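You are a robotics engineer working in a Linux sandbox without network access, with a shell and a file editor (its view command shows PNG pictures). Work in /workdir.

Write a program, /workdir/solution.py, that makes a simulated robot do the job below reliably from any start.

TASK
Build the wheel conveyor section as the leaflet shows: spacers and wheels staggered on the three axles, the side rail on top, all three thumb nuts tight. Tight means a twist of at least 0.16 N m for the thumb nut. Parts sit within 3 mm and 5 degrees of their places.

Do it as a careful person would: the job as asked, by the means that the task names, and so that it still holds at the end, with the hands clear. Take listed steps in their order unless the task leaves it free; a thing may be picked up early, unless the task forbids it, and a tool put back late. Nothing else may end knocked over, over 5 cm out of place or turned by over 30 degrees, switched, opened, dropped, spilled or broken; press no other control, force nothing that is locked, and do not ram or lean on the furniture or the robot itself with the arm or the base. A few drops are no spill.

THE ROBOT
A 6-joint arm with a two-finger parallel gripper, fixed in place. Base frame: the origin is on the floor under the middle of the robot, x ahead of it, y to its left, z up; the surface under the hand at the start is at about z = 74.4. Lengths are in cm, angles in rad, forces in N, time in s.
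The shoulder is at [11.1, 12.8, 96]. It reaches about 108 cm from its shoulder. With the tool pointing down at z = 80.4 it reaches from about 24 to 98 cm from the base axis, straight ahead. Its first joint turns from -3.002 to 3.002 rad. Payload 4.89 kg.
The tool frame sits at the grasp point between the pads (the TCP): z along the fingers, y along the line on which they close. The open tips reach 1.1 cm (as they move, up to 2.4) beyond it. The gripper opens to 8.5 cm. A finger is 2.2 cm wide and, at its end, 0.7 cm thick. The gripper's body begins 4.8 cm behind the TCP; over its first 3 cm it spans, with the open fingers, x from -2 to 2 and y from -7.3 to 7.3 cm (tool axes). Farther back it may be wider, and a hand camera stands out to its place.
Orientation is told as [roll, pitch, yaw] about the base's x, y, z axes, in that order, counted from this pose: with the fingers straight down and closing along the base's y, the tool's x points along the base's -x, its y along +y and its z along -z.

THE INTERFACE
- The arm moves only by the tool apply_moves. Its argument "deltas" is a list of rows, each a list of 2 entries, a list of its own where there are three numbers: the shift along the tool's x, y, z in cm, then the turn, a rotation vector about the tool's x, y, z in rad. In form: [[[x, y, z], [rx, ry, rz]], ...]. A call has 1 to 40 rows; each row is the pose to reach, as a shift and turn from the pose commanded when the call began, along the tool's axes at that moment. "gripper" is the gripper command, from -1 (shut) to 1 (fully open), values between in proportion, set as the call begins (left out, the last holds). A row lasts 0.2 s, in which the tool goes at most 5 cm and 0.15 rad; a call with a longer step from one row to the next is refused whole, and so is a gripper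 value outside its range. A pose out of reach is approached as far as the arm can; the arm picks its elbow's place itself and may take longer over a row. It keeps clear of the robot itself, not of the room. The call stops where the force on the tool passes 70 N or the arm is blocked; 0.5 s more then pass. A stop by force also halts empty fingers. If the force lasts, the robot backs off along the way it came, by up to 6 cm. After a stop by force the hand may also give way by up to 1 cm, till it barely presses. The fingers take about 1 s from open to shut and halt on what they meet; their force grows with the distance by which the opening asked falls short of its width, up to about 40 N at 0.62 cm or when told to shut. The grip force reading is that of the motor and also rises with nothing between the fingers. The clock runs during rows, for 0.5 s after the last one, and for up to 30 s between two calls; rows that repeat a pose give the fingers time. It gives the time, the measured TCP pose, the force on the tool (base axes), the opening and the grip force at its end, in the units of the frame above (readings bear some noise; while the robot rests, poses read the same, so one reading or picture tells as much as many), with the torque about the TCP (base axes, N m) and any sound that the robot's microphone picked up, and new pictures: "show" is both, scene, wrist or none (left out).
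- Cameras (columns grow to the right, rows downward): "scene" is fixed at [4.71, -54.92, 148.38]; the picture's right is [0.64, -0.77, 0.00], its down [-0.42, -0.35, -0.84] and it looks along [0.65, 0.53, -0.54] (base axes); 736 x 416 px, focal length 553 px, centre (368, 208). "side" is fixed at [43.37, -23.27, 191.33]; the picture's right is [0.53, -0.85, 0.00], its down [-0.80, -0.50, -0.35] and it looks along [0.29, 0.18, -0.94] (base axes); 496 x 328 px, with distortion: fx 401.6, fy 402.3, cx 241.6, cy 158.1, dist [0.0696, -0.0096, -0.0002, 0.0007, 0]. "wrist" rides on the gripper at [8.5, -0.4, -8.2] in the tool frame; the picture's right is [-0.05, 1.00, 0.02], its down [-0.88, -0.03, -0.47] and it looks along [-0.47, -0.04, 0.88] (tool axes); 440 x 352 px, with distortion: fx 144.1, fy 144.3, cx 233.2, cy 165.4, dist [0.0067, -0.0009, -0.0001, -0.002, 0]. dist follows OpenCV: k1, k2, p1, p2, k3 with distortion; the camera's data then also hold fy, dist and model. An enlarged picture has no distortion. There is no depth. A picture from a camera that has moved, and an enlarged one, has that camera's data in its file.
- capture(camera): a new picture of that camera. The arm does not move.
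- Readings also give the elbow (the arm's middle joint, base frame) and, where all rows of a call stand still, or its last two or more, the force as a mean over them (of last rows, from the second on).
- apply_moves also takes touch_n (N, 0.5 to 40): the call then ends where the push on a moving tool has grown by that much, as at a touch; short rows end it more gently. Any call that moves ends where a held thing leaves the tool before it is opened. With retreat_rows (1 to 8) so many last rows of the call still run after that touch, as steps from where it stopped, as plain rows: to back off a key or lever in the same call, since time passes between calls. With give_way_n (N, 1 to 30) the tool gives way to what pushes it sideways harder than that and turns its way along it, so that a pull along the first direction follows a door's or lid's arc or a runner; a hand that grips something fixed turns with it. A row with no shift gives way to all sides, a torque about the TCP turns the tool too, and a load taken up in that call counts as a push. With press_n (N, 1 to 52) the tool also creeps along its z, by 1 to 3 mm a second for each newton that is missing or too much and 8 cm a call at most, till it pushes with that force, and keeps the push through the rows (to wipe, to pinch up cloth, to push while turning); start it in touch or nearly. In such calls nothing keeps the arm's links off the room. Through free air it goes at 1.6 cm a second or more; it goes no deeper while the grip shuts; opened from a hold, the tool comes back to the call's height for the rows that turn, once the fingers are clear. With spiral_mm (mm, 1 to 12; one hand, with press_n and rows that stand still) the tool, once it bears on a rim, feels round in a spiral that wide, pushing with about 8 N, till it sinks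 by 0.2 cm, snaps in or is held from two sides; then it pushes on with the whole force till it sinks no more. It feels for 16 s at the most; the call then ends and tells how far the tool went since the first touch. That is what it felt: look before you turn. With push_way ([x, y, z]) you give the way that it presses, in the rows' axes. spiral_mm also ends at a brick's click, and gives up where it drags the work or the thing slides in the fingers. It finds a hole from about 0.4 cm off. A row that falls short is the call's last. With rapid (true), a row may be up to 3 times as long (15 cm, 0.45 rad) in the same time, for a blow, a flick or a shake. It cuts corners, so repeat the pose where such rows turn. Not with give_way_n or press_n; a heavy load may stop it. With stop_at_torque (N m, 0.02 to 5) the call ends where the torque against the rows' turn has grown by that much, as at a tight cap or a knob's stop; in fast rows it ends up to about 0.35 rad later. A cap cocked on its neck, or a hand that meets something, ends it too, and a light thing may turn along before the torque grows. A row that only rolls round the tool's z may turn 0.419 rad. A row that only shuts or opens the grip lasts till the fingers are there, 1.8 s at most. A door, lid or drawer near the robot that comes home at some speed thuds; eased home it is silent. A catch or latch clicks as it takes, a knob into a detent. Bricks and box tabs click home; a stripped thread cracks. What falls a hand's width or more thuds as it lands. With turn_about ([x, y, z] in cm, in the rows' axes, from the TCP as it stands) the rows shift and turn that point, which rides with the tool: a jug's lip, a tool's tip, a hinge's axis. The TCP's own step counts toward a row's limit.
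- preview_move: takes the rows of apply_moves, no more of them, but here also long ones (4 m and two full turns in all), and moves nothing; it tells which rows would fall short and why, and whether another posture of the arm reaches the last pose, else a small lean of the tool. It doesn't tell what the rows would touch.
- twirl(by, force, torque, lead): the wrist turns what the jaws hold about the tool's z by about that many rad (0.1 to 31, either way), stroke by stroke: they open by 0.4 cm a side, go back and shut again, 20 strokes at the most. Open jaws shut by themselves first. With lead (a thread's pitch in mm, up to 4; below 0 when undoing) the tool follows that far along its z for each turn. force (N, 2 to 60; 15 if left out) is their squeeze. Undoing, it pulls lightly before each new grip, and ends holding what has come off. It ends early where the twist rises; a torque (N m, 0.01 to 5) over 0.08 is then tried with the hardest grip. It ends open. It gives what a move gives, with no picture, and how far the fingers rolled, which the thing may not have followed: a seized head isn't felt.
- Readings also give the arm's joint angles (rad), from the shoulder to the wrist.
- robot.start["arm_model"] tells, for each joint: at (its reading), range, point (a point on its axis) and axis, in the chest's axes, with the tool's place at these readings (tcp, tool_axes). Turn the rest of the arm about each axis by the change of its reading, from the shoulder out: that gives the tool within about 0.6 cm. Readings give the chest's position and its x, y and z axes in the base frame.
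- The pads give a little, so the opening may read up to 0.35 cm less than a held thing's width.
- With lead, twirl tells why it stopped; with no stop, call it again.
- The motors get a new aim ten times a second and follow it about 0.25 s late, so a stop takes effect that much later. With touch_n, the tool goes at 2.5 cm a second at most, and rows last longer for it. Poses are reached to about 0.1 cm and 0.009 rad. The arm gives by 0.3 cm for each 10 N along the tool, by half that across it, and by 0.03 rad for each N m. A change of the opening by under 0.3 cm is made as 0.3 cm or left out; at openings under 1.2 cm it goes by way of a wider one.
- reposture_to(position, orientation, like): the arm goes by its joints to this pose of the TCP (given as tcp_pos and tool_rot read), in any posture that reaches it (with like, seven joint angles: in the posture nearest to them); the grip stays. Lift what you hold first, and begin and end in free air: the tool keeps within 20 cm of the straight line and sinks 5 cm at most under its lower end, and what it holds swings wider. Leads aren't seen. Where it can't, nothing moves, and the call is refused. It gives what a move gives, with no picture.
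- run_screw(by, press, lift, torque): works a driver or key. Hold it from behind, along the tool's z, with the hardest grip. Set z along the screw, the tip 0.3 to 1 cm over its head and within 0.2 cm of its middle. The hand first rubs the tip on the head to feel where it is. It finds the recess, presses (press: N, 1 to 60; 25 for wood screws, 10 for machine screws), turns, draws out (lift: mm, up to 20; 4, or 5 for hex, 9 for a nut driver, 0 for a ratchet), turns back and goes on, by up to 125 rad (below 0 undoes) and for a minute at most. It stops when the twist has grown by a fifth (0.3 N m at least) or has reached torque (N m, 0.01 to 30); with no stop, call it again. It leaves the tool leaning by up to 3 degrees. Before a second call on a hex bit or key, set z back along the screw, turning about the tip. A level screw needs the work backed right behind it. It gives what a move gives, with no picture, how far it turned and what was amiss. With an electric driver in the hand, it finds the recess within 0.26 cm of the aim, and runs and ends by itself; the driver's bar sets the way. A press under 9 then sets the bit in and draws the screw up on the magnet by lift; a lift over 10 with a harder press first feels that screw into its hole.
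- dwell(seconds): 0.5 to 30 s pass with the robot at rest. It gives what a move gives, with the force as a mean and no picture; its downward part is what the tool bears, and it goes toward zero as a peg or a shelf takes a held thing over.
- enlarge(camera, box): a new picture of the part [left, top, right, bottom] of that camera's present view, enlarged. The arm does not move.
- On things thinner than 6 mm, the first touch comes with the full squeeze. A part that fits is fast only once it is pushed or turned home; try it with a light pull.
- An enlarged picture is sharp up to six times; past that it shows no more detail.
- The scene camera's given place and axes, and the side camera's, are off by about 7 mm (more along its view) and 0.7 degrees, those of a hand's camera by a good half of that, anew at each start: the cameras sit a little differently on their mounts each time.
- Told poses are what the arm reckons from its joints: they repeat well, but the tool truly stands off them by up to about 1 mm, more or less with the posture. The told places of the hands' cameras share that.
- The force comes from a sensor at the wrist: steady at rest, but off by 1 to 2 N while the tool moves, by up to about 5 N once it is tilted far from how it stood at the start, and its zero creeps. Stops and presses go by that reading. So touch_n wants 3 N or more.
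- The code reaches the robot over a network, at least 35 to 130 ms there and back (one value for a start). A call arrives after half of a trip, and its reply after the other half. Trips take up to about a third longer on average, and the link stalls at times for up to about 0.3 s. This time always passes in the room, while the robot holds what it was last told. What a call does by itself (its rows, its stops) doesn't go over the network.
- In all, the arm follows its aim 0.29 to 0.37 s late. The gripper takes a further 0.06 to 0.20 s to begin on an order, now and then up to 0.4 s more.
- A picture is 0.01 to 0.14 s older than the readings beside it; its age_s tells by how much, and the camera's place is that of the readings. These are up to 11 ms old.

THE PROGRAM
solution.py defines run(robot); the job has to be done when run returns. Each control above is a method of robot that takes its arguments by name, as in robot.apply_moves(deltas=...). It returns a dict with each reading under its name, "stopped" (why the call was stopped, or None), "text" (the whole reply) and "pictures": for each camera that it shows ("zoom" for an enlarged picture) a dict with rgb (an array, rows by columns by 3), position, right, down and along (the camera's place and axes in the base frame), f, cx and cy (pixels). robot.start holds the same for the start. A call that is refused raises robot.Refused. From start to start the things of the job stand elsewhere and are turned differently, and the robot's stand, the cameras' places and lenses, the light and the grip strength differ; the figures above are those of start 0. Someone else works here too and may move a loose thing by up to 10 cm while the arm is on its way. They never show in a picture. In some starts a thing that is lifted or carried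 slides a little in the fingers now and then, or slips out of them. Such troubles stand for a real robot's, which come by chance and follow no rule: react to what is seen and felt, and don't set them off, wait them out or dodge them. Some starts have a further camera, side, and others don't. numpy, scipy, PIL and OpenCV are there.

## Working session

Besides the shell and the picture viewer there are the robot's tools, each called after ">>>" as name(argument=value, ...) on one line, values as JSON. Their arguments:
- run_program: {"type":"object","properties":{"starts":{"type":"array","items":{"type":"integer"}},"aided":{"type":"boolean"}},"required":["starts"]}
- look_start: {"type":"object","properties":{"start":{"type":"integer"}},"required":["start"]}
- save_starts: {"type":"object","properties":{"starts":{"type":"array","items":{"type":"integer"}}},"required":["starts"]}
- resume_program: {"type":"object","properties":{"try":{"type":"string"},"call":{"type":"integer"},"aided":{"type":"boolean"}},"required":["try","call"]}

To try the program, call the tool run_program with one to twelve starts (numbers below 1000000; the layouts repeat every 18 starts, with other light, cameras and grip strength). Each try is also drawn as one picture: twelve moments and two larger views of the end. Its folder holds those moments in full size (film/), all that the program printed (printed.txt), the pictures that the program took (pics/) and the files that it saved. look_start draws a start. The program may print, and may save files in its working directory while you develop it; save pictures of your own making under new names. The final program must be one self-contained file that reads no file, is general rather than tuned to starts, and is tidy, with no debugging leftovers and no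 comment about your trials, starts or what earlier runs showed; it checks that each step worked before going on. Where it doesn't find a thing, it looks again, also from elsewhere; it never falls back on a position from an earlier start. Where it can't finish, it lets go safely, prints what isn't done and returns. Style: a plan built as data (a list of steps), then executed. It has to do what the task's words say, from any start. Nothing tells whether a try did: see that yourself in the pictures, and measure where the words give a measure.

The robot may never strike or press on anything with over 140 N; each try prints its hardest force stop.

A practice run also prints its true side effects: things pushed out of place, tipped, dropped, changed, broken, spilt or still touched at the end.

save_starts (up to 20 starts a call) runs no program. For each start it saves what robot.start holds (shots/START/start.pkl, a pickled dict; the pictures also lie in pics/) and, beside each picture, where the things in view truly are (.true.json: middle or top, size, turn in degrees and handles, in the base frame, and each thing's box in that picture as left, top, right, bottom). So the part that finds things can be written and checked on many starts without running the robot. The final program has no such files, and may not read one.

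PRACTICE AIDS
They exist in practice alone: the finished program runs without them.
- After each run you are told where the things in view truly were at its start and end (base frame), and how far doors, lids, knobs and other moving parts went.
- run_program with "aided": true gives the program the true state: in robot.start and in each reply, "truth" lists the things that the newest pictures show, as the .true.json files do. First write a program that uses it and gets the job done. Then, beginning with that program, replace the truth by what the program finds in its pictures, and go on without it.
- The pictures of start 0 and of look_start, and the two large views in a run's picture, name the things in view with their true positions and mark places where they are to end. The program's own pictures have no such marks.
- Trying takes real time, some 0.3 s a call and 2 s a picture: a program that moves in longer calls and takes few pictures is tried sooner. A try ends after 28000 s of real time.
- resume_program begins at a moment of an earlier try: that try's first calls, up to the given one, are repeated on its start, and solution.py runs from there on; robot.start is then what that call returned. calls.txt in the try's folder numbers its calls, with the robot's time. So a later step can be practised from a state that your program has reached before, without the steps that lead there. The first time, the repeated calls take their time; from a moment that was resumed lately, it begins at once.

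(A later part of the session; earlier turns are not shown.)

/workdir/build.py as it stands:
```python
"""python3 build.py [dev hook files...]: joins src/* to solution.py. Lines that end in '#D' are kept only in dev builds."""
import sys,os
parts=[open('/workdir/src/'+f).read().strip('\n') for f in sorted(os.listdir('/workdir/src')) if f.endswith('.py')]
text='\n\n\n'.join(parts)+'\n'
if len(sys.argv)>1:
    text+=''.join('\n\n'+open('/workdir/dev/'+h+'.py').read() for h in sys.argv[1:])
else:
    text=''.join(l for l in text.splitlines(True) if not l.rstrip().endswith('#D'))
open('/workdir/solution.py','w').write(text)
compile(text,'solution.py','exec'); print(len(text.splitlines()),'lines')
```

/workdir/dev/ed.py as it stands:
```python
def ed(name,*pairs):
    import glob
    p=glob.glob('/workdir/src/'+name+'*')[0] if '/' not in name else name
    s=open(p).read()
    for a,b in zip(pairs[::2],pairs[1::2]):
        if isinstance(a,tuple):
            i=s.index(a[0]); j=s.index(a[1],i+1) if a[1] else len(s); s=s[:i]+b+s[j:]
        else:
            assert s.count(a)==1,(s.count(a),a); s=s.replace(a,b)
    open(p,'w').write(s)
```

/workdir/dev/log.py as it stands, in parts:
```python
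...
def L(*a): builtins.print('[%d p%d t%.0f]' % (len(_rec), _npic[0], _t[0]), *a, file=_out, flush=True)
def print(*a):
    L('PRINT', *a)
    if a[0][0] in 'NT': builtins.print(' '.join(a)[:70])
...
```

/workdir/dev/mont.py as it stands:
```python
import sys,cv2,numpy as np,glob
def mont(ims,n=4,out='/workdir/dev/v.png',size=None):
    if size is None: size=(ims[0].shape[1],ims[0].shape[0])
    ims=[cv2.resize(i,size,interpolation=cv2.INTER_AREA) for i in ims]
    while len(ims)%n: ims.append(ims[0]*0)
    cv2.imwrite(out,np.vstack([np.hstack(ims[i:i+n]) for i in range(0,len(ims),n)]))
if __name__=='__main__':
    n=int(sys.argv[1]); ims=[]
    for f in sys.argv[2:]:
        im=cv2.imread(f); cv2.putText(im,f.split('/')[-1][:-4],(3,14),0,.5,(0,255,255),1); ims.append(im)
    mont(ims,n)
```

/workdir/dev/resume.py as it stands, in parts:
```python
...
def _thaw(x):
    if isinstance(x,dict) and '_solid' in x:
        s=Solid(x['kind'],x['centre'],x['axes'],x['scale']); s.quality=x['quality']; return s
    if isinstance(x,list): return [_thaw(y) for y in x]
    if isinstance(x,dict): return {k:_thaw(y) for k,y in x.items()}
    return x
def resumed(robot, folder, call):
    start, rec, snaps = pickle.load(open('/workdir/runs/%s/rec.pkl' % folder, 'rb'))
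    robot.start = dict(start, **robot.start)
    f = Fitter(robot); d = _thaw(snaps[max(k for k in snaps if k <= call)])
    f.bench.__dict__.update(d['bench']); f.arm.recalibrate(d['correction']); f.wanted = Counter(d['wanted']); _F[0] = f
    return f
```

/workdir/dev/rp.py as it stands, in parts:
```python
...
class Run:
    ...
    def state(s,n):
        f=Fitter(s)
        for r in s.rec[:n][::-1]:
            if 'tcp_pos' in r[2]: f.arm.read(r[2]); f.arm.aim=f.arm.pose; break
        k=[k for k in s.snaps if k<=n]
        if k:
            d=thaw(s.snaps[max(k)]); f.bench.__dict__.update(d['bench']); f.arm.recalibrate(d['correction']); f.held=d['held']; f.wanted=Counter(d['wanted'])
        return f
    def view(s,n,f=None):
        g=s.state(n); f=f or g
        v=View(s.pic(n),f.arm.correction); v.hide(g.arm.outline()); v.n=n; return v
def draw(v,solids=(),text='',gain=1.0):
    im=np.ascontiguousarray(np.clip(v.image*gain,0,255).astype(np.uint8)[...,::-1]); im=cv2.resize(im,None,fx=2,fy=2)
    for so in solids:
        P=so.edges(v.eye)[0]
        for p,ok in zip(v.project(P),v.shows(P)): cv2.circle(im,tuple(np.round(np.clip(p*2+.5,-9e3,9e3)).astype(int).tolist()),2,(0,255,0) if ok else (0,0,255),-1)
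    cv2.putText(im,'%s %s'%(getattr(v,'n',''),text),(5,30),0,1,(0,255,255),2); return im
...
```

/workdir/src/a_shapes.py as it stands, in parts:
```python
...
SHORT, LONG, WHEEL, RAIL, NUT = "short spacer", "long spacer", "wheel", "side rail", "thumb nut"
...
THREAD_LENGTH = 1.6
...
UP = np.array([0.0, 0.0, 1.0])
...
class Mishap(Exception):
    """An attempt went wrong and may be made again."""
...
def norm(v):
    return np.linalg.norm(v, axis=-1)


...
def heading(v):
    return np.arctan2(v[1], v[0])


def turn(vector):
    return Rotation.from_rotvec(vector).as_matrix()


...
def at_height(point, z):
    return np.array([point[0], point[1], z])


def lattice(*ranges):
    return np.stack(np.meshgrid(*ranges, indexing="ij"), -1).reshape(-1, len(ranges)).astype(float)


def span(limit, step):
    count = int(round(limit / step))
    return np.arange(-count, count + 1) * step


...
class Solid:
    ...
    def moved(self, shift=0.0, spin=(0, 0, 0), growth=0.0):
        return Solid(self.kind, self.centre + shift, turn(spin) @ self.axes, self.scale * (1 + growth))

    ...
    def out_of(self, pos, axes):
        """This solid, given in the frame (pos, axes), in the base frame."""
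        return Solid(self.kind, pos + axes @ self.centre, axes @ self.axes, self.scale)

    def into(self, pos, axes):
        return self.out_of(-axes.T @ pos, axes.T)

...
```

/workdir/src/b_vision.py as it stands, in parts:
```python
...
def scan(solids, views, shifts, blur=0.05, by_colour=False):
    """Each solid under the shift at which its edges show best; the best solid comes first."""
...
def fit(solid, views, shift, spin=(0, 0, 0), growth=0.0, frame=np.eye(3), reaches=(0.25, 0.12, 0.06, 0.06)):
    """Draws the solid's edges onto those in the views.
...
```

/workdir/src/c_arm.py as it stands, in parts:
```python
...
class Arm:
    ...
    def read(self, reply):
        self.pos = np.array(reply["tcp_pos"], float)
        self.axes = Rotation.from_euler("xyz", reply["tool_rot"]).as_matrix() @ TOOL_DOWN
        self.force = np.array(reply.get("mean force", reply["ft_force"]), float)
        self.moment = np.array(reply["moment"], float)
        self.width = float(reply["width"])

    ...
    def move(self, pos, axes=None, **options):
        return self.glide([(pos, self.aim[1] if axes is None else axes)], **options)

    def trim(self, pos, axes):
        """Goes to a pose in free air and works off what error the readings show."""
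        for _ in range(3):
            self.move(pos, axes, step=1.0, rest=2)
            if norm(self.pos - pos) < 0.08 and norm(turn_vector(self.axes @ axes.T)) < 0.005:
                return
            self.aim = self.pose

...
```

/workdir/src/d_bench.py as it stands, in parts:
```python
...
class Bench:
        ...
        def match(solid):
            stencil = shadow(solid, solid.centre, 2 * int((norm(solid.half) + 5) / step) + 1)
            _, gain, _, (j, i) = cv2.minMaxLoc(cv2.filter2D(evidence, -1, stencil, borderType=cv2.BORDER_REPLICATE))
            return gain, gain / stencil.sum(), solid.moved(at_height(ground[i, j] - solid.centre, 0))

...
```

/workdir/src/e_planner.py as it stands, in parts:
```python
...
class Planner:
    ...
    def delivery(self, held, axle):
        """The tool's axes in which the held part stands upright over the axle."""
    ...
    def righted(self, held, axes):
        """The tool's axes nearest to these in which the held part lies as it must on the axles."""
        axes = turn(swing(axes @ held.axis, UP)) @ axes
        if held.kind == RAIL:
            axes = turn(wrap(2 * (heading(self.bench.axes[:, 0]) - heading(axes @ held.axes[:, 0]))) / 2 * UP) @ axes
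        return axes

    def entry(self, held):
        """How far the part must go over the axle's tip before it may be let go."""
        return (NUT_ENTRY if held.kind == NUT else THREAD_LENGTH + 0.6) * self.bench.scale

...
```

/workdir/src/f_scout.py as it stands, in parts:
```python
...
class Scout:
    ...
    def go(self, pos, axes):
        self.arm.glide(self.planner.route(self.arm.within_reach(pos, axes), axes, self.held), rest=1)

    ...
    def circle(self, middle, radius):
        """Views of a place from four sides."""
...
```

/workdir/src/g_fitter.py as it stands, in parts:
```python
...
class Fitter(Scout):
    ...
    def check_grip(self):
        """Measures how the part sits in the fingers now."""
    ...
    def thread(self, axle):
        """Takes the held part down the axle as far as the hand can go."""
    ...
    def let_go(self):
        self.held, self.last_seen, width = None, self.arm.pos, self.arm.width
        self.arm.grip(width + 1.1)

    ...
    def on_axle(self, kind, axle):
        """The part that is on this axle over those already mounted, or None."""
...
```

```bash
cd /workdir/dev && cat > t3.py <<'E'
from rp import *
def show(name,a,b):
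    r=Run(name); 
    f=r.state(a); axes=f.arm.axes; cmd=f.arm.pos.copy(); p0=cmd.copy()
    np.set_printoptions(precision=3)
    j0=np.array(r.rec[a-1][2]['joint angles'])
    for n in range(a+1,b):
        nm,kw,q=r.rec[n-1]
        if nm!='apply_moves': continue
        d=np.array(kw['deltas'])
        cmd=cmd+axes@d[-1,0]
        print(n,len(d),'cmd',(cmd-p0)[:2].round(2),'got',(np.array(q['tcp_pos'])-p0).round(2),'rot',np.array(q['tool_rot']),'F',q['ft_force'],'M',q['moment'][:2], 'S' if q['stopped'] else '')
show('016_start22',289,335)
E
python3 t3.py; python3 - <<'E'
import sys; sys.path.insert(0,'/workdir/dev')
from rp import *
r=Run('016_start22'); print(r.rec[290][2]['text']); print(r.rec[290][1]); print(r.rec[291][1])
E
```

```text
290 12 cmd [-0.02 -0.02] got [-0.04 -0.04 -2.25] rot [-0.005  0.005  0.009] F [-0.2, 0.4, 0.7] M [-0.02, -0.11] S
291 3 cmd [-0.03 -0.02] got [-0.04 -0.04 -2.25] rot [-0.005  0.007  0.009] F [-0.2, 0.3, 0.7] M [-0.04, -0.08] S
292 3 cmd [-0.1  -0.02] got [-0.05 -0.04 -1.98] rot [-0.007  0.002  0.007] F [3.7, -1.0, -0.6] M [-0.06, -0.14] 
293 4 cmd [-0.1  -0.02] got [-0.05 -0.03 -2.26] rot [-0.005  0.002  0.009] F [0.6, -0.3, 0.7] M [0.03, -0.04] S
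294 3 cmd [ 0.04 -0.02] got [-0.06 -0.02 -2.  ] rot [-0.005  0.002  0.009] F [-0.2, 0.3, 0.0] M [-0.03, -0.05] 
295 4 cmd [ 0.04 -0.02] got [-0.05 -0.04 -2.27] rot [-0.005  0.002  0.009] F [-0.2, -0.4, 0.6] M [0.06, -0.11] S
296 3 cmd [-0.06 -0.08] got [-0.05 -0.03 -1.97] rot [-0.005 -0.002  0.009] F [2.2, 0.7, -0.8] M [0.05, -0.12] 
297 4 cmd [-0.06 -0.08] got [-0.05 -0.06 -2.26] rot [-0.005  0.002  0.009] F [0.0, -0.2, 0.7] M [0.03, -0.09] S
298 3 cmd [-0.07  0.04] got [-0.06 -0.05 -1.97] rot [-0.005 -0.002  0.007] F [3.9, -1.2, -1.6] M [0.03, -0.15] 
299 4 cmd [-0.07  0.04] got [-0.06  0.   -2.25] rot [-0.007  0.     0.007] F [1.9, -1.6, 0.3] M [-0.01, -0.07] S
300 3 cmd [ 0.01 -0.08] got [-0.06  0.01 -2.07] rot [-0.005  0.     0.009] F [3.1, 1.3, -1.2] M [-0.07, -0.12] 
301 4 cmd [ 0.01 -0.08] got [-0.07 -0.05 -2.26] rot [-0.005  0.002  0.009] F [0.2, 0.5, 0.5] M [-0.08, -0.1] S
302 3 cmd [0.   0.04] got [-0.04  0.   -2.01] rot [-0.007  0.     0.007] F [1.6, -0.8, -0.9] M [-0.12, -0.08] 
303 4 cmd [0.   0.04] got [-0.04  0.03 -2.28] rot [-0.005  0.002  0.009] F [0.6, 0.8, 0.5] M [-0.17, -0.03] S
304 3 cmd [-0.17 -0.02] got [-0.05  0.   -2.05] rot [-0.005 -0.003  0.009] F [7.8, 0.2, -2.3] M [-0.15, -0.12] 
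305 4 cmd [-0.17 -0.02] got [-0.05 -0.03 -2.27] rot [-0.007 -0.007  0.007] F [4.9, -1.0, -0.4] M [-0.13, -0.06] S
306 3 cmd [ 0.11 -0.02] got [-0.06 -0.04 -1.99] rot [-0.002  0.004  0.009] F [-0.2, 0.4, -0.7] M [-0.04, -0.11] 
307 4 cmd [ 0.11 -0.02] got [-0.04 -0.04 -2.27] rot [-0.002  0.004  0.007] F [-0.2, 0.4, 0.1] M [-0.06, -0.08] S
308 3 cmd [-0.14  0.04] got [-0.06 -0.02 -1.97] rot [-0.005 -0.002  0.007] F [8.0, -2.4, -1.3] M [-0.03, -0.16] 
309 4 cmd [-0.14  0.04] got [-0.06  0.01 -2.28] rot [-0.005 -0.005  0.007] F [5.2, -1.7, -0.4] M [0.0, -0.1] S
310 3 cmd [-0.13 -0.09] got [-0.05 -0.04 -2.02] rot [0.    0.    0.007] F [8.9, 2.2, -2.9] M [0.01, -0.17] 
311 4 cmd [-0.13 -0.09] got [-0.05 -0.04 -2.13] rot [ 0.    -0.005  0.007] F [3.6, 0.9, -1.6] M [-0.04, -0.15] S
312 3 cmd [0.07 0.04] got [-0.04  0.   -1.76] rot [-0.003  0.002  0.007] F [1.6, -0.9, -1.2] M [-0.11, -0.11] 
313 4 cmd [0.07 0.04] got [-0.05  0.02 -2.27] rot [-0.005  0.     0.007] F [0.8, 0.1, 0.0] M [-0.09, -0.05] S
314 3 cmd [ 0.08 -0.08] got [-0.06 -0.01 -1.97] rot [-0.003 -0.002  0.007] F [2.8, 0.6, -0.6] M [-0.08, -0.05] 
315 4 cmd [ 0.08 -0.08] got [-0.06 -0.04 -2.26] rot [-0.005  0.     0.007] F [0.6, 0.3, 0.4] M [-0.06, -0.03] S
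316 3 cmd [0.14 0.04] got [-0.06  0.   -2.  ] rot [-0.005  0.     0.007] F [1.9, -1.4, -0.9] M [-0.04, -0.05] 
317 4 cmd [0.14 0.04] got [-0.03 -0.01 -2.26] rot [-0.005  0.     0.007] F [0.8, 0.1, 1.0] M [-0.05, -0.01] S
318 3 cmd [-0.21  0.04] got [-0.07  0.01 -1.99] rot [-0.005 -0.005  0.007] F [11.6, -1.6, -2.0] M [-0.12, -0.15] 
319 4 cmd [-0.21  0.04] got [-0.06  0.   -2.04] rot [-0.003 -0.005  0.007] F [1.0, 0.0, -0.8] M [-0.09, -0.01] S
320 3 cmd [-0.2  -0.09] got [-0.05 -0.08 -1.66] rot [-0.002 -0.007  0.007] F [1.7, 1.6, -0.8] M [0.02, -0.07] 
321 5 cmd [-0.2  -0.09] got [-0.04 -0.06 -2.27] rot [-0.004 -0.006  0.005] F [0.6, -0.5, -0.4] M [0.06, -0.08] S
322 3 cmd [ 0.15 -0.08] got [ 0.11 -0.05 -1.97] rot [-0.002  0.001  0.007] F [-8.2, 2.6, 0.9] M [0.02, 0.09] 
323 4 cmd [ 0.15 -0.08] got [ 0.11 -0.06 -2.26] rot [-0.002  0.     0.007] F [-4.4, 1.8, 0.1] M [-0.03, 0.07] S
324 3 cmd [-0.24 -0.03] got [-0.06 -0.04 -1.99] rot [-0.004 -0.007  0.005] F [2.0, 0.7, -0.3] M [-0.08, -0.11] 
325 4 cmd [-0.24 -0.03] got [-0.05 -0.05 -2.28] rot [-0.003 -0.005  0.005] F [1.0, 1.1, 1.2] M [-0.16, -0.03] S
326 3 cmd [ 0.18 -0.02] got [ 0.1  -0.05 -2.02] rot [-0.004  0.     0.005] F [-5.7, 0.0, -0.5] M [-0.08, 0.06] 
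327 4 cmd [ 0.18 -0.02] got [ 0.12 -0.02 -2.18] rot [-0.002  0.004  0.005] F [-5.2, 0.7, -1.4] M [0.09, -0.06] S
328 3 cmd [-0.03  0.1 ] got [ 0.07  0.01 -1.81] rot [-0.004  0.     0.005] F [-1.0, -1.7, -0.2] M [0.05, -0.11] 
329 4 cmd [-0.03  0.1 ] got [ 0.05  0.06 -2.28] rot [-0.004  0.     0.005] F [0.2, 0.6, 0.5] M [-0.13, -0.04] S
330 3 cmd [-0.03 -0.15] got [ 0.05 -0.12 -1.95] rot [-0.002  0.002  0.007] F [-1.7, 3.4, 0.2] M [-0.08, -0.03] 
331 4 cmd [-0.03 -0.15] got [ 0.06 -0.1  -2.27] rot [-0.002  0.     0.005] F [0.0, 1.2, 0.5] M [-0.07, -0.04] S
332 3 cmd [-0.1  0.1] got [-0.03  0.02 -1.96] rot [-0.003  0.     0.005] F [0.7, -0.6, -0.8] M [-0.08, -0.02] 
333 4 cmd [-0.1  0.1] got [-0.03  0.02 -2.3 ] rot [-0.003  0.     0.005] F [0.0, 0.2, -0.3] M [-0.06, -0.1] S
334 3 cmd [-0.1  -0.15] got [-0.01 -0.11 -1.98] rot [0.    0.    0.007] F [0.8, 3.5, 0.4] M [-0.05, -0.03] 
time_s: 443.5
tcp_pos: [55.89, -3.53, 92.21]
tool_rot: [-0.005, 0.007, 0.009]
ft_force: [-0.2, 0.3, 0.7]
moment: [-0.04, -0.08, 0.0]
width: 4.68
finger_force: 87.2
joint angles: [-0.339, 0.134, 0.0, 2.023, 2.152, 1.578, -0.346]
elbow: [11.6, -1.2, 138.08]
joints allow a turn about the tool's z of: [3.316, -2.618]
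chest position: [0.0, -0.01, 96.01]
chest axes: [[1.0, 0.0, 0.0], [0.0, 1.0, 0.0], [0.0, 0.0, 1.0]]
stopped in row 3: the force on the tool changed by as much as was asked; the commanded pose now lies on the row's line, as far along as the tool got
{'deltas': [[[0.00017001559513489303, -0.00018669350012921748, 0.16751806026648033], [0.0, 0.0, 0.0]], [[0.00034003119027678724, -0.0003733870002578556, 0.33503612053297493], [0.0, 0.0, 0.0]], [[0.0005100467854116801, -0.0005600805003870733, 0.5025541807994552], [0.0, 0.0, 0.0]]], 'touch_n': 5}
{'deltas': [[[0.006130065441218305, -0.004574297247198547, -0.3002824781904444], [0.0, 0.0, 0.0]], [[0.006130065441218305, -0.004574297247198547, -0.3002824781904444], [0.0, 0.0, 0.0]], [[0.07612835040535054, -0.004574297247198333, -0.29979247606738757], [0.0, 0.0, 0.0]]]}
```

```bash
cd /workdir && for d in runs/016_*; do echo "$d: $(grep -E 'feel_down' $d/log.txt | sed -E 's/.*feel_down \(([0-9]+),.*/\1/' | tr '\n' ' ')"; done; for d in runs/016_*; do echo "$d: $(grep -E 'on_axle' $d/log.txt | sed -E 's/.*on_axle \(([0-9]+),.*, ([0-9.]+)\)\)/\1:\2/; s/.*None.*/None/' | tr '\n' ' ')"; done
```

```text
runs/016_start20: 1 1 6 1 2 10 1 1 1 4 10 1 1 1 6 1 1 1 1 
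runs/016_start22: 1 1 1 1 1 8 1 1 28 6 12 1 1 1 2 1 1 1 2 
runs/016_start26: 1 6 8 1 1 1 1 2 4 1 1 1 1 1 1 1 1 1 38 
runs/016_start28: 24 1 1 1 1 1 1 1 8 2 1 12 6 12 1 1 1 1 1 
runs/016_start29: 8 42 10 1 1 1 6 1 14 6 18 1 1 1 1 1 1 1 1 
runs/016_start30: 10 1 8 1 1 10 1 64 1 1 6 1 1 16 1 1 2 1 1 
runs/016_start31: 1 1 8 58 1 18 10 4 6 1 1 1 1 1 48 1 1 1 1 
runs/016_start32: 4 34 1 1 1 1 16 4 1 1 1 1 1 1 6 1 1 1 1 
runs/016_start33: 1 1 1 14 6 1 1 1 1 1 1 1 12 1 1 1 1 1 2 
runs/016_start34: 1 1 1 1 1 1 1 1 4 2 10 1 1 10 14 1 1 10 1 
runs/016_start35: 1 1 6 5 1 1 13 1 18 1 1 1 2 6 1 1 1 2 1 
runs/016_start20: 3:0.82 3:0.76 3:0.77 3:0.89 3:0.89 3:0.9 3:0.78 3:0.79 3:0.76 3:0.88 3:0.89 3:0.88 3:0.81 3:0.85 3:0.81 3:0.74 3:0.93 4:0.96 4:0.94 3:0.93 3:0.95 3:0.94 3:0.9 3:0.93 3:0.96 4:0.96 3:0.95 3:0.91 
runs/016_start22: 3:0.84 3:0.75 3:0.78 3:0.9 3:0.9 3:0.9 3:0.79 3:0.79 3:0.86 3:0.89 3:0.9 3:0.87 3:0.78 3:0.81 3:0.82 3:0.74 3:0.97 4:0.96 4:0.92 3:0.96 3:0.95 3:0.96 3:0.97 3:0.96 3:0.97 3:0.97 3:0.96 3:0.95 
runs/016_start26: 3:0.77 3:0.75 3:0.8 3:0.88 3:0.91 3:0.9 3:0.74 3:0.77 3:0.83 3:0.89 3:0.9 3:0.9 3:0.79 3:0.9 3:0.73 3:0.84 3:0.93 4:0.95 4:0.94 3:0.96 3:0.96 4:0.95 4:0.95 3:0.98 3:0.95 4:0.96 4:0.98 3:0.91 
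runs/016_start28: 3:0.86 3:0.81 3:0.79 3:0.92 3:0.93 3:0.91 3:0.81 3:0.83 3:0.85 3:0.91 3:0.91 3:0.9 3:0.86 3:0.84 3:0.83 3:0.8 3:0.98 3:0.98 3:0.95 3:0.97 3:0.96 3:0.96 3:0.95 3:0.97 3:0.94 
runs/016_start29: 3:0.85 3:0.77 3:0.89 3:0.92 3:0.91 3:0.89 3:0.88 3:0.87 3:0.85 3:0.89 3:0.9 3:0.91 3:0.9 3:0.81 3:0.87 3:0.72 3:0.95 4:0.95 4:0.98 3:0.95 3:0.97 4:0.99 4:0.95 3:0.96 3:0.97 4:0.97 4:0.96 3:0.98 
runs/016_start30: 3:0.88 3:0.79 3:0.83 3:0.9 3:0.9 3:0.9 3:0.85 3:0.8 3:0.88 3:0.88 3:0.91 3:0.91 3:0.87 3:0.9 3:0.87 3:0.8 3:0.97 4:0.98 3:0.98 3:0.96 4:0.97 3:0.94 3:0.96 3:0.97 3:0.97 
runs/016_start31: 3:0.82 3:0.75 3:0.86 3:0.91 3:0.91 3:0.91 3:0.86 3:0.81 3:0.88 3:0.9 3:0.91 3:0.91 3:0.83 3:0.86 3:0.86 3:0.83 3:0.94 3:0.95 3:0.92 3:0.92 3:0.97 3:0.95 3:0.93 3:0.91 3:0.96 3:0.96 3:0.96 3:0.92 
runs/016_start32: 3:0.84 None 3:0.83 3:0.91 None 3:0.9 3:0.83 None 3:0.79 3:0.87 None 3:0.89 3:0.84 None 3:0.84 3:0.86 3:0.95 4:0.96 4:0.97 3:0.93 3:0.94 4:0.96 4:0.95 3:0.96 3:0.95 3:0.96 3:0.91 3:0.93 
runs/016_start33: 3:0.78 3:0.74 3:0.8 3:0.88 3:0.88 3:0.87 3:0.65 3:0.77 3:0.75 3:0.88 3:0.9 3:0.87 3:0.77 3:0.87 3:0.79 3:0.81 3:0.92 3:0.96 3:0.92 3:0.91 3:0.94 3:0.96 3:0.95 3:0.91 3:0.93 3:0.96 3:0.93 3:0.95 
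runs/016_start34: 3:0.84 3:0.75 3:0.84 3:0.91 3:0.92 3:0.91 3:0.78 3:0.89 3:0.79 3:0.91 3:0.93 3:0.92 3:0.75 3:0.86 3:0.91 3:0.81 3:0.96 4:0.97 4:0.96 3:0.97 3:0.96 4:0.95 4:0.97 3:0.97 3:0.95 4:0.96 4:0.98 3:0.97 
runs/016_start35: 3:0.83 3:0.73 3:0.84 3:0.89 3:0.9 3:0.89 3:0.76 3:0.78 3:0.74 3:0.89 3:0.9 3:0.89 3:0.77 3:0.8 3:0.79 3:0.8 3:0.93 4:0.94 4:0.91 3:0.94 3:0.94 4:0.96 4:0.93 3:0.94 3:0.95 3:0.95 3:0.95 3:0.93 
```

```bash
cd /workdir/dev && cat > t4.py <<'E'
from rp import *
import re
rows=[];first=[];fin=[];tips=[]
for d in sorted(glob.glob('/workdir/runs/016_*')):
    name=d.split('/')[-1]; r=Run(name); L=open(d+'/log.txt').read().split('\n')
    for i,l in enumerate(L):
        m=re.match(r'\[(\d+) .*grip q (\S+) (\S+) \[(.*)\] \[(.*)\]',l)
        if m:
            a,b=np.array(m[4].split(),float),np.array(m[5].split(),float)
            if norm(a)>0.13 or (norm(b)>0.2 and float(m[3])>float(m[2])-0.05): print(name,l[:100], L[i+1].split('<')[1][:12])
        m=re.match(r'\[(\d+) .*feel_down \((\d+), array\(\[(.*?)\]\), array\(\[(.*?)\]\)',l)
        if m:
            n,k=int(m[1]),int(m[2]); e=np.array(m[4].split(','),float); p=np.array(r.rec[n-1][2]['tcp_pos'])
            if norm(e[:2])>0.4: continue
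            ax=r.state(n).arm.axes; side=turn((heading(ax[:,1])-np.pi/2)*UP)
            nut=e[2]>-1.5
            fin.append([*(e@side)[:2],nut,k])
            got=False
            for j in range(n-k+1,n):
                q=r.rec[j-1][2]
                if q['stopped']:
                    dlt=np.array(q['tcp_pos'])-p
                    (rows if (dlt+e)[2]<-1 else tips).append([*((dlt)@side)[:2],(dlt+e)[2],nut])
                    if not got: first.append([*((dlt+e)@side),nut]); got=True
fin,rows,first,tips=map(np.array,(fin,rows,first,tips))
np.set_printoptions(precision=3)
for nut in (0,1):
    f=fin[fin[:,2]==nut]; print('final',nut,len(f),f[:,:2].mean(0),f[:,:2].std(0),np.percentile(norm(f[:,:2]),[50,80,95,100]))
print('first catch',len(first),first[:,:2].mean(0),first[:,:2].std(0),np.percentile(norm(first[:,:2]),[0,10,25,50,80,95,100]))
print('shoulder rel final',len(rows),np.percentile(norm(rows[:,:2]),[0,5,10,25,50,75,90,100]),np.percentile(rows[:,2],[0,10,50,90,100]))
print(tips.round(2).tolist())
E
python3 t4.py
```

```text
016_start26 [179 p97 t230]    grip q 0.97 0.97 [-0.   -0.01  0.47] [-0.07 -0.01  0.54] wheel [-0.06
016_start28 [419 p125 t619]    grip q 0.97 0.97 [-0.    0.    0.59] [0.02 0.   0.56] wheel [-0.18
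016_start28 [626 p161 t1255]    grip q 0.94 0.95 [-0.   -0.    0.73] [ 0.01 -0.    0.71] thumb nut [-
016_start30 [146 p92 t153]    grip q 0.98 0.98 [ 0.    0.02 -0.17] [ 0.05  0.03 -0.22] long spacer 
016_start32 [165 p94 t229]    grip q 0.86 0.90 [ 0.04 -0.01 -0.03] [ 0.26 -0.03  0.64] long spacer 
016_start32 [674 p211 t1450]    grip q 0.89 0.94 [-0.   -0.05  0.17] [ 0.08 -0.05  0.1 ] thumb nut [-
final 0 175 [ 0.01  -0.003] [0.043 0.035] [0.042 0.071 0.099 0.157]
final 1 32 [0.015 0.004] [0.036 0.031] [0.042 0.058 0.097 0.106]
first catch 64 [ 0.006 -0.004] [0.04  0.038] [0.01  0.016 0.032 0.05  0.071 0.092 0.121]
shoulder rel final 349 [0.01  0.036 0.045 0.072 0.098 0.121 0.142 0.202] [-1.87  -1.784 -1.65  -1.518 -1.14 ]
[[0.0, 0.0, -0.13, 1.0], [0.02, 0.05, 0.0, 1.0], [0.03, 0.01, 0.0, 1.0], [0.01, -0.14, -0.02, 1.0], [0.01, -0.14, -0.01, 1.0], [-0.12, -0.11, -0.01, 1.0], [0.26, -0.09, 0.07, 1.0], [-0.05, -0.27, 0.05, 1.0], [0.08, 0.08, -0.02, 0.0], [0.04, -0.04, -0.1, 0.0], [0.01, -0.01, -0.03, 1.0]]
```

```bash
cd /workdir && cp -r src /tmp/src_ctx3 && rm -rf runs/006_start18 runs/009_start26 runs/010_start0 && python3 - <<'E'
import sys; sys.path.insert(0,'dev')
from ed import ed
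ed('g_',
('def search_pattern','def between_pads'),
'''class HoleSearch:
    """Narrows down where a part goes in from the places at which it has caught."""

    def __init__(self, middle, frame, play):
        xs, ys = span(6, 0.25), span(4, 0.25)
        grid = lattice(xs, ys, [0]).reshape(len(xs), len(ys), 3)
        self.places, self.play = middle + play * grid @ frame.T, play
        self.odds = 1 / (1 + norm(grid * [1, 1.5, 0]) ** 2)

    def next_after(self, miss):
        self.odds *= 1 - 0.9 * np.exp(-(norm((self.places - miss)[..., :2]) / self.play) ** 6)
        return self.places.reshape(-1, 3)[cv2.GaussianBlur(self.odds, (0, 0), 1.5).argmax()]


''',
('        sunk = scan([part]','    def thread'),
'''        slides = np.vstack([np.arange(-0.2, 1.2, 0.04)[:, None] * way for way in (-UP, arm.axes[:, 2])])
        sunk = fit(scan([part], [view], slides)[0], [view], (0, 0.1, 0.2), spin, frame=plumb, reaches=reaches)
        tilts = [part.moved(spin=angle * arm.axes[:, 1]) for angle in span(0.3, 0.06)]
        slid = scan(tilts, [view], lattice(span(1.0, 0.08), [0], np.arange(-1.2, 0.5, 0.2)) @ plumb.T, blur=0.06)[0]
        slid = fit(slid, [view], (0.3, 0.1, 0.3), spin, frame=plumb, reaches=reaches)
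        L('   grip q %.2f %.2f' % (sunk.quality, slid.quality), (sunk.centre - part.centre) @ arm.axes, (slid.centre - part.centre) @ arm.axes)  #D
        part = slid if slid.quality > sunk.quality + 0.15 else sunk
        if part.quality < 0.4:
            raise Mishap(f"the {part.kind} doesn't sit square in the fingers")
        self.held = part.into(*arm.pose)

    def middle_of_play(self, frame):
        """Nudges the held part against the axle inside it on four sides. Returns the tool place midway."""
        arm = self.arm
        start, middle = arm.aim[0], arm.pos
        for way in frame.T[:2]:
            ends = []
            for side in (1, -1):
                if not arm.move(start + 0.7 * side * way, step=0.06, touch_n=3):
                    raise Mishap(f"the {self.held.kind} went down beside the axle")
                ends.append(arm.pos)
            L('   play', (ends[0] - ends[1]) @ frame, (np.mean(ends, 0) - middle) @ way, arm.force)  #D
            middle = middle + way * ((np.mean(ends, 0) - middle) @ way)
            start = start + way * ((middle - start) @ way)
            arm.move(start)
        return middle

    def feel_down(self, over, depth):
        """Lowers the held part from the tool place `over`, past the axle's tip and the shoulder under its thread."""
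        arm = self.arm
        axes = arm.aim[1]
        frame = turn((heading(axes[:, 1]) - np.pi / 2) * UP)
        at_tip, at_shoulder, first = HoleSearch(over, frame, 0.11), None, over
        for _ in range(35):
            if not arm.move(over - depth * UP, step=0.25, touch_n=5) or (over - arm.pos)[2] > depth - 0.1:
                if norm(over - first) > 0.35 and not at_shoulder:
                    self.middle_of_play(frame)
                return over
            miss = arm.pos
            inside = (over - miss)[2] > 0.7 * THREAD_LENGTH
            height = (miss[2] if inside else max(miss[2], over[2])) + 0.3
            arm.move(at_height(over, height))
            if inside and not at_shoulder:
                at_shoulder = HoleSearch(self.middle_of_play(frame), frame, 0.025)
                over = at_height(arm.aim[0], over[2])
            else:
                over = over + at_height((at_shoulder if inside else at_tip).next_after(miss) - miss, 0)
                arm.move(at_height(over, height))
        raise Mishap(f"the {self.held.kind} didn't go onto the axle")

''',
('        threaded = kind != NUT','        if part is None:\n            raise Mishap(f"the {kind} is not'),
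'''        try:
            self.thread(axle)
        except Mishap:
            if arm.width > 0.5 or norm((arm.pos - seat.centre)[:2]) > 3:
                raise
        self.let_go()
        part = self.on_axle(kind, axle)
''')
E
cat > dev/x_feel.py <<'E'
CASES = {4.68: ('016_start22', 284, 0), 4.52: ('016_start28', 230, 2), 4.44: ('016_start35', 305, 0), 2.56: ('016_start22', 520, 0)}
def _run(robot):
    folder, call, axle = CASES[min(CASES, key=lambda w: abs(w - robot.start['width']))]
    f = resumed(robot, folder, call + 2)
    snaps = pickle.load(open('/workdir/runs/%s/rec.pkl' % folder, 'rb'))[2]
    f.held = _thaw(snaps[call + 2])['held']
    arm, planner = f.arm, f.planner
    tip = f.bench.axles[axle].top
    axes = planner.delivery(f.held, axle)
    f.go(tip - axes @ f.held.bottom + 2 * UP, axes)
    f.check_grip()
    axes = planner.righted(f.held, axes)
    rng = np.random.default_rng(1)
    for i in range(14):
        off = rng.normal(size=3) * [1, .7, 0] * (0 if i == 0 else 0.06 if i < 9 else 0.22)
        over = tip - axes @ f.held.bottom + off
        L('TRY', off)
        arm.trim(over + 0.6 * UP, axes)
        try: f.feel_down(over, planner.entry(f.held))
        except Mishap as m: L('MISHAP', m)
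        arm.move(at_height(arm.aim[0], over[2] + 2), step=.5)
E
python3 build.py log resume x_feel; grep -n "^ *284 \|^ *520 " runs/016_start22/calls.txt | cut -c1-100; head -3 runs/016_start22/calls.txt | cut -c1-100
```

```text
1736 lines
284:284 431.0 s apply_moves
520:520 841.4 s apply_moves
1 0.1 s capture
2 2.8 s apply_moves
3 2.9 s enlarge
```

>>> resume_program(try="016_start22", call=284)

```text
start 22: the program ran to its end; ended at 821 s after 276 calls; force stops 0; side effects: skate wheel is still touched; picture: runs/017_start22/film.png
truly, at the start (base frame, cm): short spacer middle [39.0, 6.3, 74.3], turned 48.0 degrees; skate wheel middle [39.2, -17.3, 74.4], turned -173.0 degrees; long spacer middle [48.7, -25.3, 75.5], turned 108.0 degrees; skate wheel middle [48.1, 17.3, 74.4], turned 59.0 degrees; long spacer middle [44.6, 4.4, 75.5], turned -159.0 degrees; long spacer middle [66.4, -19.8, 75.5], turned 25.0 degrees; skate wheel middle [53.5, -20.3, 74.4], turned -42.0 degrees; long spacer middle [69.3, 0.4, 75.5], turned 62.0 degrees; skate wheel middle [58.1, -24.6, 74.4], turned 74.0 degrees; short spacer middle [48.8, 29.7, 74.3], turned 163.0 degrees; short spacer middle [30.1, 10.7, 74.3], turned 37.0 degrees; skate wheel middle [60.7, -47.4, 74.4], turned -92.0 degrees; long spacer middle [49.8, 3.8, 75.5], turned -132.0 degrees; skate wheel middle [70.6, 34.5, 74.4], turned 5.0 degrees; long spacer middle [52.8, -35.7, 75.5], turned 95.0 degrees; side rail middle [62.3, 36.3, 74.2], turned -94.0 degrees
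truly, at the end (base frame, cm): short spacer middle [56.0, 11.4, 77.3], turned 53.0 degrees; skate wheel middle [56.0, -3.5, 94.4], turned -170.0 degrees; long spacer middle [48.7, -25.3, 75.5], turned 108.0 degrees; skate wheel middle [56.1, -3.5, 78.7], turned 58.0 degrees; long spacer middle [56.1, -3.5, 81.4], turned -151.0 degrees; long spacer middle [56.1, 11.5, 81.4], turned 4.0 degrees; skate wheel middle [56.1, 4.0, 81.1], turned -139.0 degrees; long spacer middle [56.1, 4.0, 83.7], turned 14.0 degrees; skate wheel middle [56.1, 11.4, 78.7], turned 81.0 degrees; short spacer middle [56.1, -3.5, 77.3], turned 155.0 degrees; short spacer middle [30.1, 10.7, 74.3], turned 37.0 degrees; skate wheel middle [60.7, -47.4, 74.4], turned -92.0 degrees; long spacer middle [56.0, 3.9, 78.4], turned -107.0 degrees; skate wheel middle [70.6, 34.5, 74.4], turned 5.0 degrees; long spacer middle [52.8, -35.7, 75.5], turned 95.0 degrees; side rail middle [62.3, 36.3, 74.2], turned -94.0 degrees
```

```bash
cd /workdir && grep -v "stop stopped" runs/017_start22/log.txt | cut -c1-170; sed 's/stopped in row//; s/the force on the tool changed b.\?//' runs/017_start22/log.txt | head -40 | cut -c1-120
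```

```text
[3 p2 t435]    grip q 0.98 0.98 [ 0.   -0.01  0.02] [-0.   -0.01  0.03]
[3 p2 t435]   check_grip (<wheel [-0.21 -0.01  1.75] ax[ 0.  0. -1.] s0.990 q0.00>, 4.68, 'yaw -0.00 tilt 0.00')
[3 p2 t435] TRY [0. 0. 0.]
[7 p2 t442]   feel_down (1, array([0., 0., 0.]), array([ 0.05,  0.02, -2.2 ]), array([-0.3,  0.6, -0.2]))
[8 p2 t445] TRY [-0.08  0.04  0.  ]
[10 p2 t450]   feel_down (1, array([0., 0., 0.]), array([-0.  , -0.  , -2.17]), array([ 0.4,  0.7, -0.2]))
[11 p2 t452] TRY [-0.03  0.02  0.  ]
[13 p2 t457]   feel_down (1, array([0., 0., 0.]), array([-0.01,  0.01, -2.16]), array([ 0. , -0.1,  0.4]))
[14 p2 t460] TRY [0.02 0.   0.  ]
[16 p2 t464]   feel_down (1, array([0., 0., 0.]), array([ 0.06, -0.04, -2.21]), array([-0.3,  0.6, -0.3]))
[17 p2 t467] TRY [-0.04 -0.01 -0.  ]
[19 p2 t472]   feel_down (1, array([0., 0., 0.]), array([-0.02, -0.  , -2.16]), array([0.4, 0.1, 0.1]))
[20 p2 t474] TRY [ 0.04  0.   -0.  ]
[22 p2 t479]   feel_down (1, array([0., 0., 0.]), array([ 0.04,  0.03, -2.2 ]), array([0.1, 0. , 0. ]))
[23 p2 t482] TRY [-0.05 -0.01  0.  ]
[28 p2 t491]    play [ 0.16 -0.01 -0.03] 0.049787169017962096 [ 0.1  0.1 -0.8]
[31 p2 t496]    play [-0.01  0.16 -0.05] -0.04021182963118096 [-0.3  0.5 -0.5]
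[33 p2 t499]   feel_down (9, array([ 0.09, -0.01,  0.  ]), array([-0.01,  0.02, -2.15]), array([ 0. ,  0.9, -0.6]))
[34 p2 t501] TRY [-0.02  0.05  0.  ]
[39 p2 t511]    play [ 0.15 -0.02  0.05] 0.044763638573450906 [0.5 0.4 0. ]
[42 p2 t515]    play [0.02 0.14 0.05] -0.08014062636101779 [-0.3  1.3 -0.2]
[44 p2 t518]   feel_down (9, array([ 0.07, -0.06,  0.  ]), array([-0.02, -0.01, -2.2 ]), array([0. , 0.6, 0. ]))
[45 p2 t520] TRY [-0.16 -0.08 -0.  ]
[53 p2 t533]    play [0.09 0.01 0.03] 0.06502286287727271 [0.1 1.  0.1]
[56 p2 t538]    play [0.01 0.15 0.  ] 0.044692880348113195 [0.  0.8 0. ]
[58 p2 t541]   feel_down (12, array([0.22, 0.05, 0.  ]), array([ 0.02, -0.02, -2.15]), array([-0.1,  0.3, -0.2]))
[59 p2 t543] TRY [-0.09  0.03  0.  ]
[64 p2 t553]    play [ 0.18 -0.01 -0.05] 0.06992846294621669 [ 1.  -0.1  0.3]
[67 p2 t558]    play [-0.01  0.16  0.03] -0.04025900178140492 [ 0.3  0.4 -0.2]
[69 p2 t560]   feel_down (9, array([ 0.15, -0.05,  0.  ]), array([-0.  , -0.02, -2.08]), array([ 0.2,  0.7, -0.3]))
[70 p2 t563] TRY [ 0.47 -0.17 -0.  ]
[150 p2 t658]    play [ 0.08 -0.01  0.02] -0.00011793037555301717 [-0.2 -0.3 -0.4]
[153 p2 t663]    play [ 0.01  0.16 -0.04] -0.07992835168500959 [-0.4  0.8 -0.1]
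[155 p2 t665]   feel_down (84, array([-0.4 ,  0.15,  0.  ]), array([ 0.02,  0.01, -2.13]), array([ 0.2,  0.4, -0.1]))
[156 p2 t668] TRY [0.45 0.1  0.  ]
[188 p2 t707]   feel_down (31, array([-0.16, -0.1 ,  0.  ]), array([ 0.08,  0.01, -2.13]), array([0.4, 0.1, 0.1]))
[189 p2 t710] TRY [-0.11 -0.25  0.  ]
[252 p2 t786]    play [ 0.1  -0.01  0.02] -0.03997596888005996 [ 0.2  0.3 -0.4]
[255 p2 t791]    play [0.02 0.14 0.05] 0.030282699117723813 [ 0.1  0.8 -0.1]
[260 p2 t797]   feel_down (69, array([0.22, 0.23, 0.  ]), array([ 0.03, -0.05, -2.14]), array([-0.4,  0. ,  0.3]))
[261 p2 t799] TRY [ 0.02 -0.19 -0.  ]
[275 p2 t818]   feel_down (13, array([0.05, 0.15, 0.  ]), array([ 0.05, -0.02, -2.17]), array([ 0.3, -0.1,  0.3]))
[276 p2 t820] END real 227 cpu 1
[3 p2 t435]    grip q 0.98 0.98 [ 0.   -0.01  0.02] [-0.   -0.01  0.03]
[3 p2 t435]   check_grip (<wheel [-0.21 -0.01  1.75] ax[ 0.  0. -1.] s0.990 q0.00>, 4.68, 'yaw -0.00 tilt 0.00')
[3 p2 t435] TRY [0. 0. 0.]
[7 p2 t442]   feel_down (1, array([0., 0., 0.]), array([ 0.05,  0.02, -2.2 ]), array([-0.3,  0.6, -0.2]))
[8 p2 t445] TRY [-0.08  0.04  0.  ]
[10 p2 t450]   feel_down (1, array([0., 0., 0.]), array([-0.  , -0.  , -2.17]), array([ 0.4,  0.7, -0.2]))
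[11 p2 t452] TRY [-0.03  0.02  0.  ]
[13 p2 t457]   feel_down (1, array([0., 0., 0.]), array([-0.01,  0.01, -2.16]), array([ 0. , -0.1,  0.4]))
[14 p2 t460] TRY [0.02 0.   0.  ]
[16 p2 t464]   feel_down (1, array([0., 0., 0.]), array([ 0.06, -0.04, -2.21]), array([-0.3,  0.6, -0.3]))
[17 p2 t467] TRY [-0.04 -0.01 -0.  ]
[19 p2 t472]   feel_down (1, array([0., 0., 0.]), array([-0.02, -0.  , -2.16]), array([0.4, 0.1, 0.1]))
[20 p2 t474] TRY [ 0.04  0.   -0.  ]
[22 p2 t479]   feel_down (1, array([0., 0., 0.]), array([ 0.04,  0.03, -2.2 ]), array([0.1, 0. , 0. ]))
[23 p2 t482] TRY [-0.05 -0.01  0.  ]
[25 p2 t486]    stop  12: [55.9, -3.51, 92.2] [0.2, 0.3, -0.2] 4.68
[27 p2 t489]    stop  7:  [56.04, -3.54, 92.47] [-0.8, 0.4, -0.7] 4.68
[28 p2 t491]    stop  7:  [55.88, -3.53, 92.5] [0.1, 0.1, -0.8] 4.68
[28 p2 t491]    play [ 0.16 -0.01 -0.03] 0.049787169017962096 [ 0.1  0.1 -0.8]
[30 p2 t494]    stop  6:  [55.95, -3.45, 92.46] [-0.2, -0.7, -0.6] 4.68
[31 p2 t496]    stop  7:  [55.96, -3.61, 92.51] [-0.3, 0.5, -0.5] 4.68
[31 p2 t496]    play [-0.01  0.16 -0.05] -0.04021182963118096 [-0.3  0.5 -0.5]
[33 p2 t499]   feel_down (9, array([ 0.09, -0.01,  0.  ]), array([-0.01,  0.02, -2.15]), array([ 0. ,  0.9, -0.6]))
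[34 p2 t501] TRY [-0.02  0.05  0.  ]
[36 p2 t506]    stop  12: [55.93, -3.48, 92.22] [0.3, 0.9, 0.7] 4.68
[38 p2 t509]    stop  6:  [56.04, -3.5, 92.5] [-0.7, -0.1, -0.2] 4.68
[39 p2 t511]    stop  7:  [55.89, -3.48, 92.45] [0.5, 0.4, 0.0] 4.68
[39 p2 t511]    play [ 0.15 -0.02  0.05] 0.044763638573450906 [0.5 0.4 0. ]
[41 p2 t513]    stop  4:  [55.96, -3.45, 92.51] [0.3, -0.5, 0.3] 4.68
[42 p2 t515]    stop  7:  [55.94, -3.59, 92.46] [-0.3, 1.3, -0.2] 4.68
[42 p2 t515]    play [0.02 0.14 0.05] -0.08014062636101779 [-0.3  1.3 -0.2]
[44 p2 t518]   feel_down (9, array([ 0.07, -0.06,  0.  ]), array([-0.02, -0.01, -2.2 ]), array([0. , 0.6, 0. ]))
[45 p2 t520] TRY [-0.16 -0.08 -0.  ]
[47 p2 t524]    stop  6:  [55.72, -3.59, 93.77] [0.1, 0.3, 0.5] 4.68
[50 p2 t528]    stop  10: [55.9, -3.58, 92.2] [0.6, 0.5, 0.8] 4.68
[52 p2 t531]    stop  6:  [56.02, -3.57, 92.47] [-0.3, 1.4, -0.1] 4.68
[53 p2 t533]    stop  6:  [55.93, -3.58, 92.44] [0.1, 1.0, 0.1] 4.68
[53 p2 t533]    play [0.09 0.01 0.03] 0.06502286287727271 [0.1 1.  0.1]
[55 p2 t536]    stop  7:  [55.98, -3.46, 92.5] [-0.3, -1.2, 1.1] 4.68
[56 p2 t538]    stop  7:  [55.97, -3.61, 92.5] [0.0, 0.8, 0.0] 4.68
```

>>> resume_program(try="016_start22", call=520)

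```text
start 22: the program ran to its end; ended at 1475 s after 523 calls; force stops 0; side effects: skate nut is still touched; picture: runs/018_start22/film.png
truly, at the start (base frame, cm): short spacer middle [39.0, 6.3, 74.3], turned 48.0 degrees; skate wheel middle [39.2, -17.3, 74.4], turned -173.0 degrees; long spacer middle [48.7, -25.3, 75.5], turned 108.0 degrees; skate wheel middle [48.1, 17.3, 74.4], turned 59.0 degrees; long spacer middle [44.6, 4.4, 75.5], turned -159.0 degrees; long spacer middle [66.4, -19.8, 75.5], turned 25.0 degrees; skate wheel middle [53.5, -20.3, 74.4], turned -42.0 degrees; long spacer middle [69.3, 0.4, 75.5], turned 62.0 degrees; skate wheel middle [58.1, -24.6, 74.4], turned 74.0 degrees; short spacer middle [48.8, 29.7, 74.3], turned 163.0 degrees; short spacer middle [30.1, 10.7, 74.3], turned 37.0 degrees; skate wheel middle [60.7, -47.4, 74.4], turned -92.0 degrees; long spacer middle [49.8, 3.8, 75.5], turned -132.0 degrees; skate wheel middle [70.6, 34.5, 74.4], turned 5.0 degrees; long spacer middle [52.8, -35.7, 75.5], turned 95.0 degrees; side rail middle [62.3, 36.3, 74.2], turned -94.0 degrees
truly, at the end (base frame, cm): skate wheel middle [56.0, 3.9, 86.4], turned -171.0 degrees; long spacer middle [56.1, -3.5, 86.7], turned 113.0 degrees; skate wheel middle [56.1, -3.5, 78.7], turned 58.0 degrees; long spacer middle [56.1, -3.5, 81.4], turned -151.0 degrees; long spacer middle [56.1, 11.5, 81.4], turned 4.0 degrees; skate wheel middle [56.1, 4.0, 81.1], turned -139.0 degrees; long spacer middle [56.1, 4.0, 83.7], turned 14.0 degrees; skate wheel middle [56.1, 11.4, 78.7], turned 81.0 degrees; short spacer middle [56.1, 3.9, 87.8], turned 31.0 degrees; skate wheel middle [56.0, 11.5, 84.0], turned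 -92.0 degrees; long spacer middle [56.0, 3.9, 78.4], turned -107.0 degrees; skate wheel middle [56.2, -3.5, 84.0], turned 7.0 degrees; long spacer middle [56.0, 11.4, 86.7], turned 98.0 degrees; side rail middle [56.1, 3.9, 89.1], turned -90.0 degrees; thumb nut middle [39.2, 39.9, 74.6], turned 51.0 degrees; thumb nut middle [53.2, 40.6, 74.6], turned -2.0 degrees
```

```bash
cd /workdir && grep -v "stop stopped" runs/018_start22/log.txt | cut -c1-150; cd dev; cat > t5.py <<'E'
from rp import *
import re
r=Run('018_start22')
im=np.full((800,800,3),255,np.uint8); c=np.array([56.45,-3.5])
for nm,kw,q in r.rec:
    if kw.get('touch_n')==5:
        p=np.array(q['tcp_pos']); 
        col=(0,0,255) if q['stopped'] else (0,160,0)
        xy=tuple(((p[:2]-c)*800+400).astype(int).tolist())
        cv2.circle(im,xy,4,col,-1); cv2.putText(im,'%d'%round((94.1-p[2])*100),(xy[0]+4,xy[1]),0,.35,col,1)
for k in range(0,800,80): im[k,:]=200; im[:,k]=200
r2=Run('016_start22'); f=r2.state(522); v=r2.view(522)
mont([im,draw(v,[f.held.out_of(*f.arm.pose)])],2,size=(800,800))
E
python3 t5.py
```

```text
[3 p2 t845]    grip q 0.94 0.94 [-0.   -0.04 -0.03] [-0.08 -0.03  0.05]
[3 p2 t845]   check_grip (<thumb nut [ 0.15 -0.04  1.81] ax[ 0.13 -0.   -0.99] s0.976 q0.00>, 2.56, 'yaw -0.00 tilt 0.16')
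[3 p2 t845] TRY [0. 0. 0.]
[9 p2 t854]   feel_down (4, array([-0.13, -0.05,  0.  ]), array([-0.08, -0.02, -0.52]), array([-0.4,  0.7, -0.5]))
[10 p2 t855] TRY [-0.08  0.04  0.  ]
[27 p2 t876]   feel_down (16, array([-0.18, -0.02,  0.  ]), array([-0.13, -0.01, -0.54]), array([ 2.1, -0.3, -0.4]))
[28 p2 t878] TRY [-0.03  0.02  0.  ]
[39 p2 t892]   feel_down (10, array([-0.23,  0.02,  0.  ]), array([-0.13,  0.01, -0.49]), array([ 0.4, -2.9,  0.9]))
[40 p2 t893] TRY [0.02 0.   0.  ]
[147 p2 t1017] MISHAP the thumb nut didn't go onto the axle
[148 p2 t1018] TRY [-0.04 -0.01 -0.  ]
[152 p2 t1024]   feel_down (1, array([0., 0., 0.]), array([-0.08,  0.01, -0.51]), array([-0.4,  0. ,  0.1]))
[153 p2 t1026] TRY [ 0.04  0.   -0.  ]
[166 p2 t1043]   feel_down (10, array([-0.22, -0.16,  0.  ]), array([-0.11, -0.07, -0.55]), array([ 1. ,  1.1, -0.4]))
[167 p2 t1044] TRY [-0.05 -0.01  0.  ]
[171 p2 t1050]   feel_down (1, array([0., 0., 0.]), array([-0.09, -0.06, -0.57]), array([-0.6,  0.1, -0.2]))
[172 p2 t1052] TRY [-0.02  0.05  0.  ]
[174 p2 t1056]   feel_down (1, array([0., 0., 0.]), array([-0.06,  0.02, -0.51]), array([-0.2,  0.5,  1. ]))
[175 p2 t1057] TRY [-0.16 -0.08 -0.  ]
[177 p2 t1061]   feel_down (1, array([0., 0., 0.]), array([-0.14, -0.07, -0.51]), array([2.6, 1.9, 0.6]))
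[178 p2 t1062] TRY [-0.09  0.03  0.  ]
[182 p2 t1069]   feel_down (1, array([0., 0., 0.]), array([-0.04, -0.03, -0.56]), array([-0.6,  0.1, -0.2]))
[183 p2 t1070] TRY [ 0.47 -0.17 -0.  ]
[265 p2 t1167]    play [ 0.08  0.03 -0.01] 0.05007020191929933 [0.2 0.9 0. ]
[268 p2 t1172]    play [-0.01  0.13  0.03] 0.03492885236043991 [-0.7  0.9  0.3]
[269 p2 t1173]   feel_down (85, array([-0.57,  0.17,  0.  ]), array([-0.09, -0.1 , -0.54]), array([-0.8,  0.7,  0.1]))
[270 p2 t1174] TRY [0.45 0.1  0.  ]
[346 p2 t1264]    play [ 0.1  -0.01 -0.01] 0.03988162457961178 [ 0.6  0.  -0.2]
[349 p2 t1269]    play [0.03 0.11 0.01] -0.04502308539968132 [-0.4  1.1 -0.3]
[350 p2 t1270]   feel_down (79, array([-0.47, -0.08,  0.  ]), array([-0.1 , -0.07, -0.54]), array([ 0.2,  1. , -0.1]))
[351 p2 t1272] TRY [-0.11 -0.25  0.  ]
[457 p2 t1396] MISHAP the thumb nut didn't go onto the axle
[458 p2 t1397] TRY [ 0.02 -0.19 -0.  ]
[522 p2 t1473]   feel_down (61, array([-0.19,  0.27,  0.  ]), array([-0.15, -0.01, -0.46]), array([ 0.9, -0.5, -0.2]))
[523 p2 t1475] END real 491 cpu 2
```

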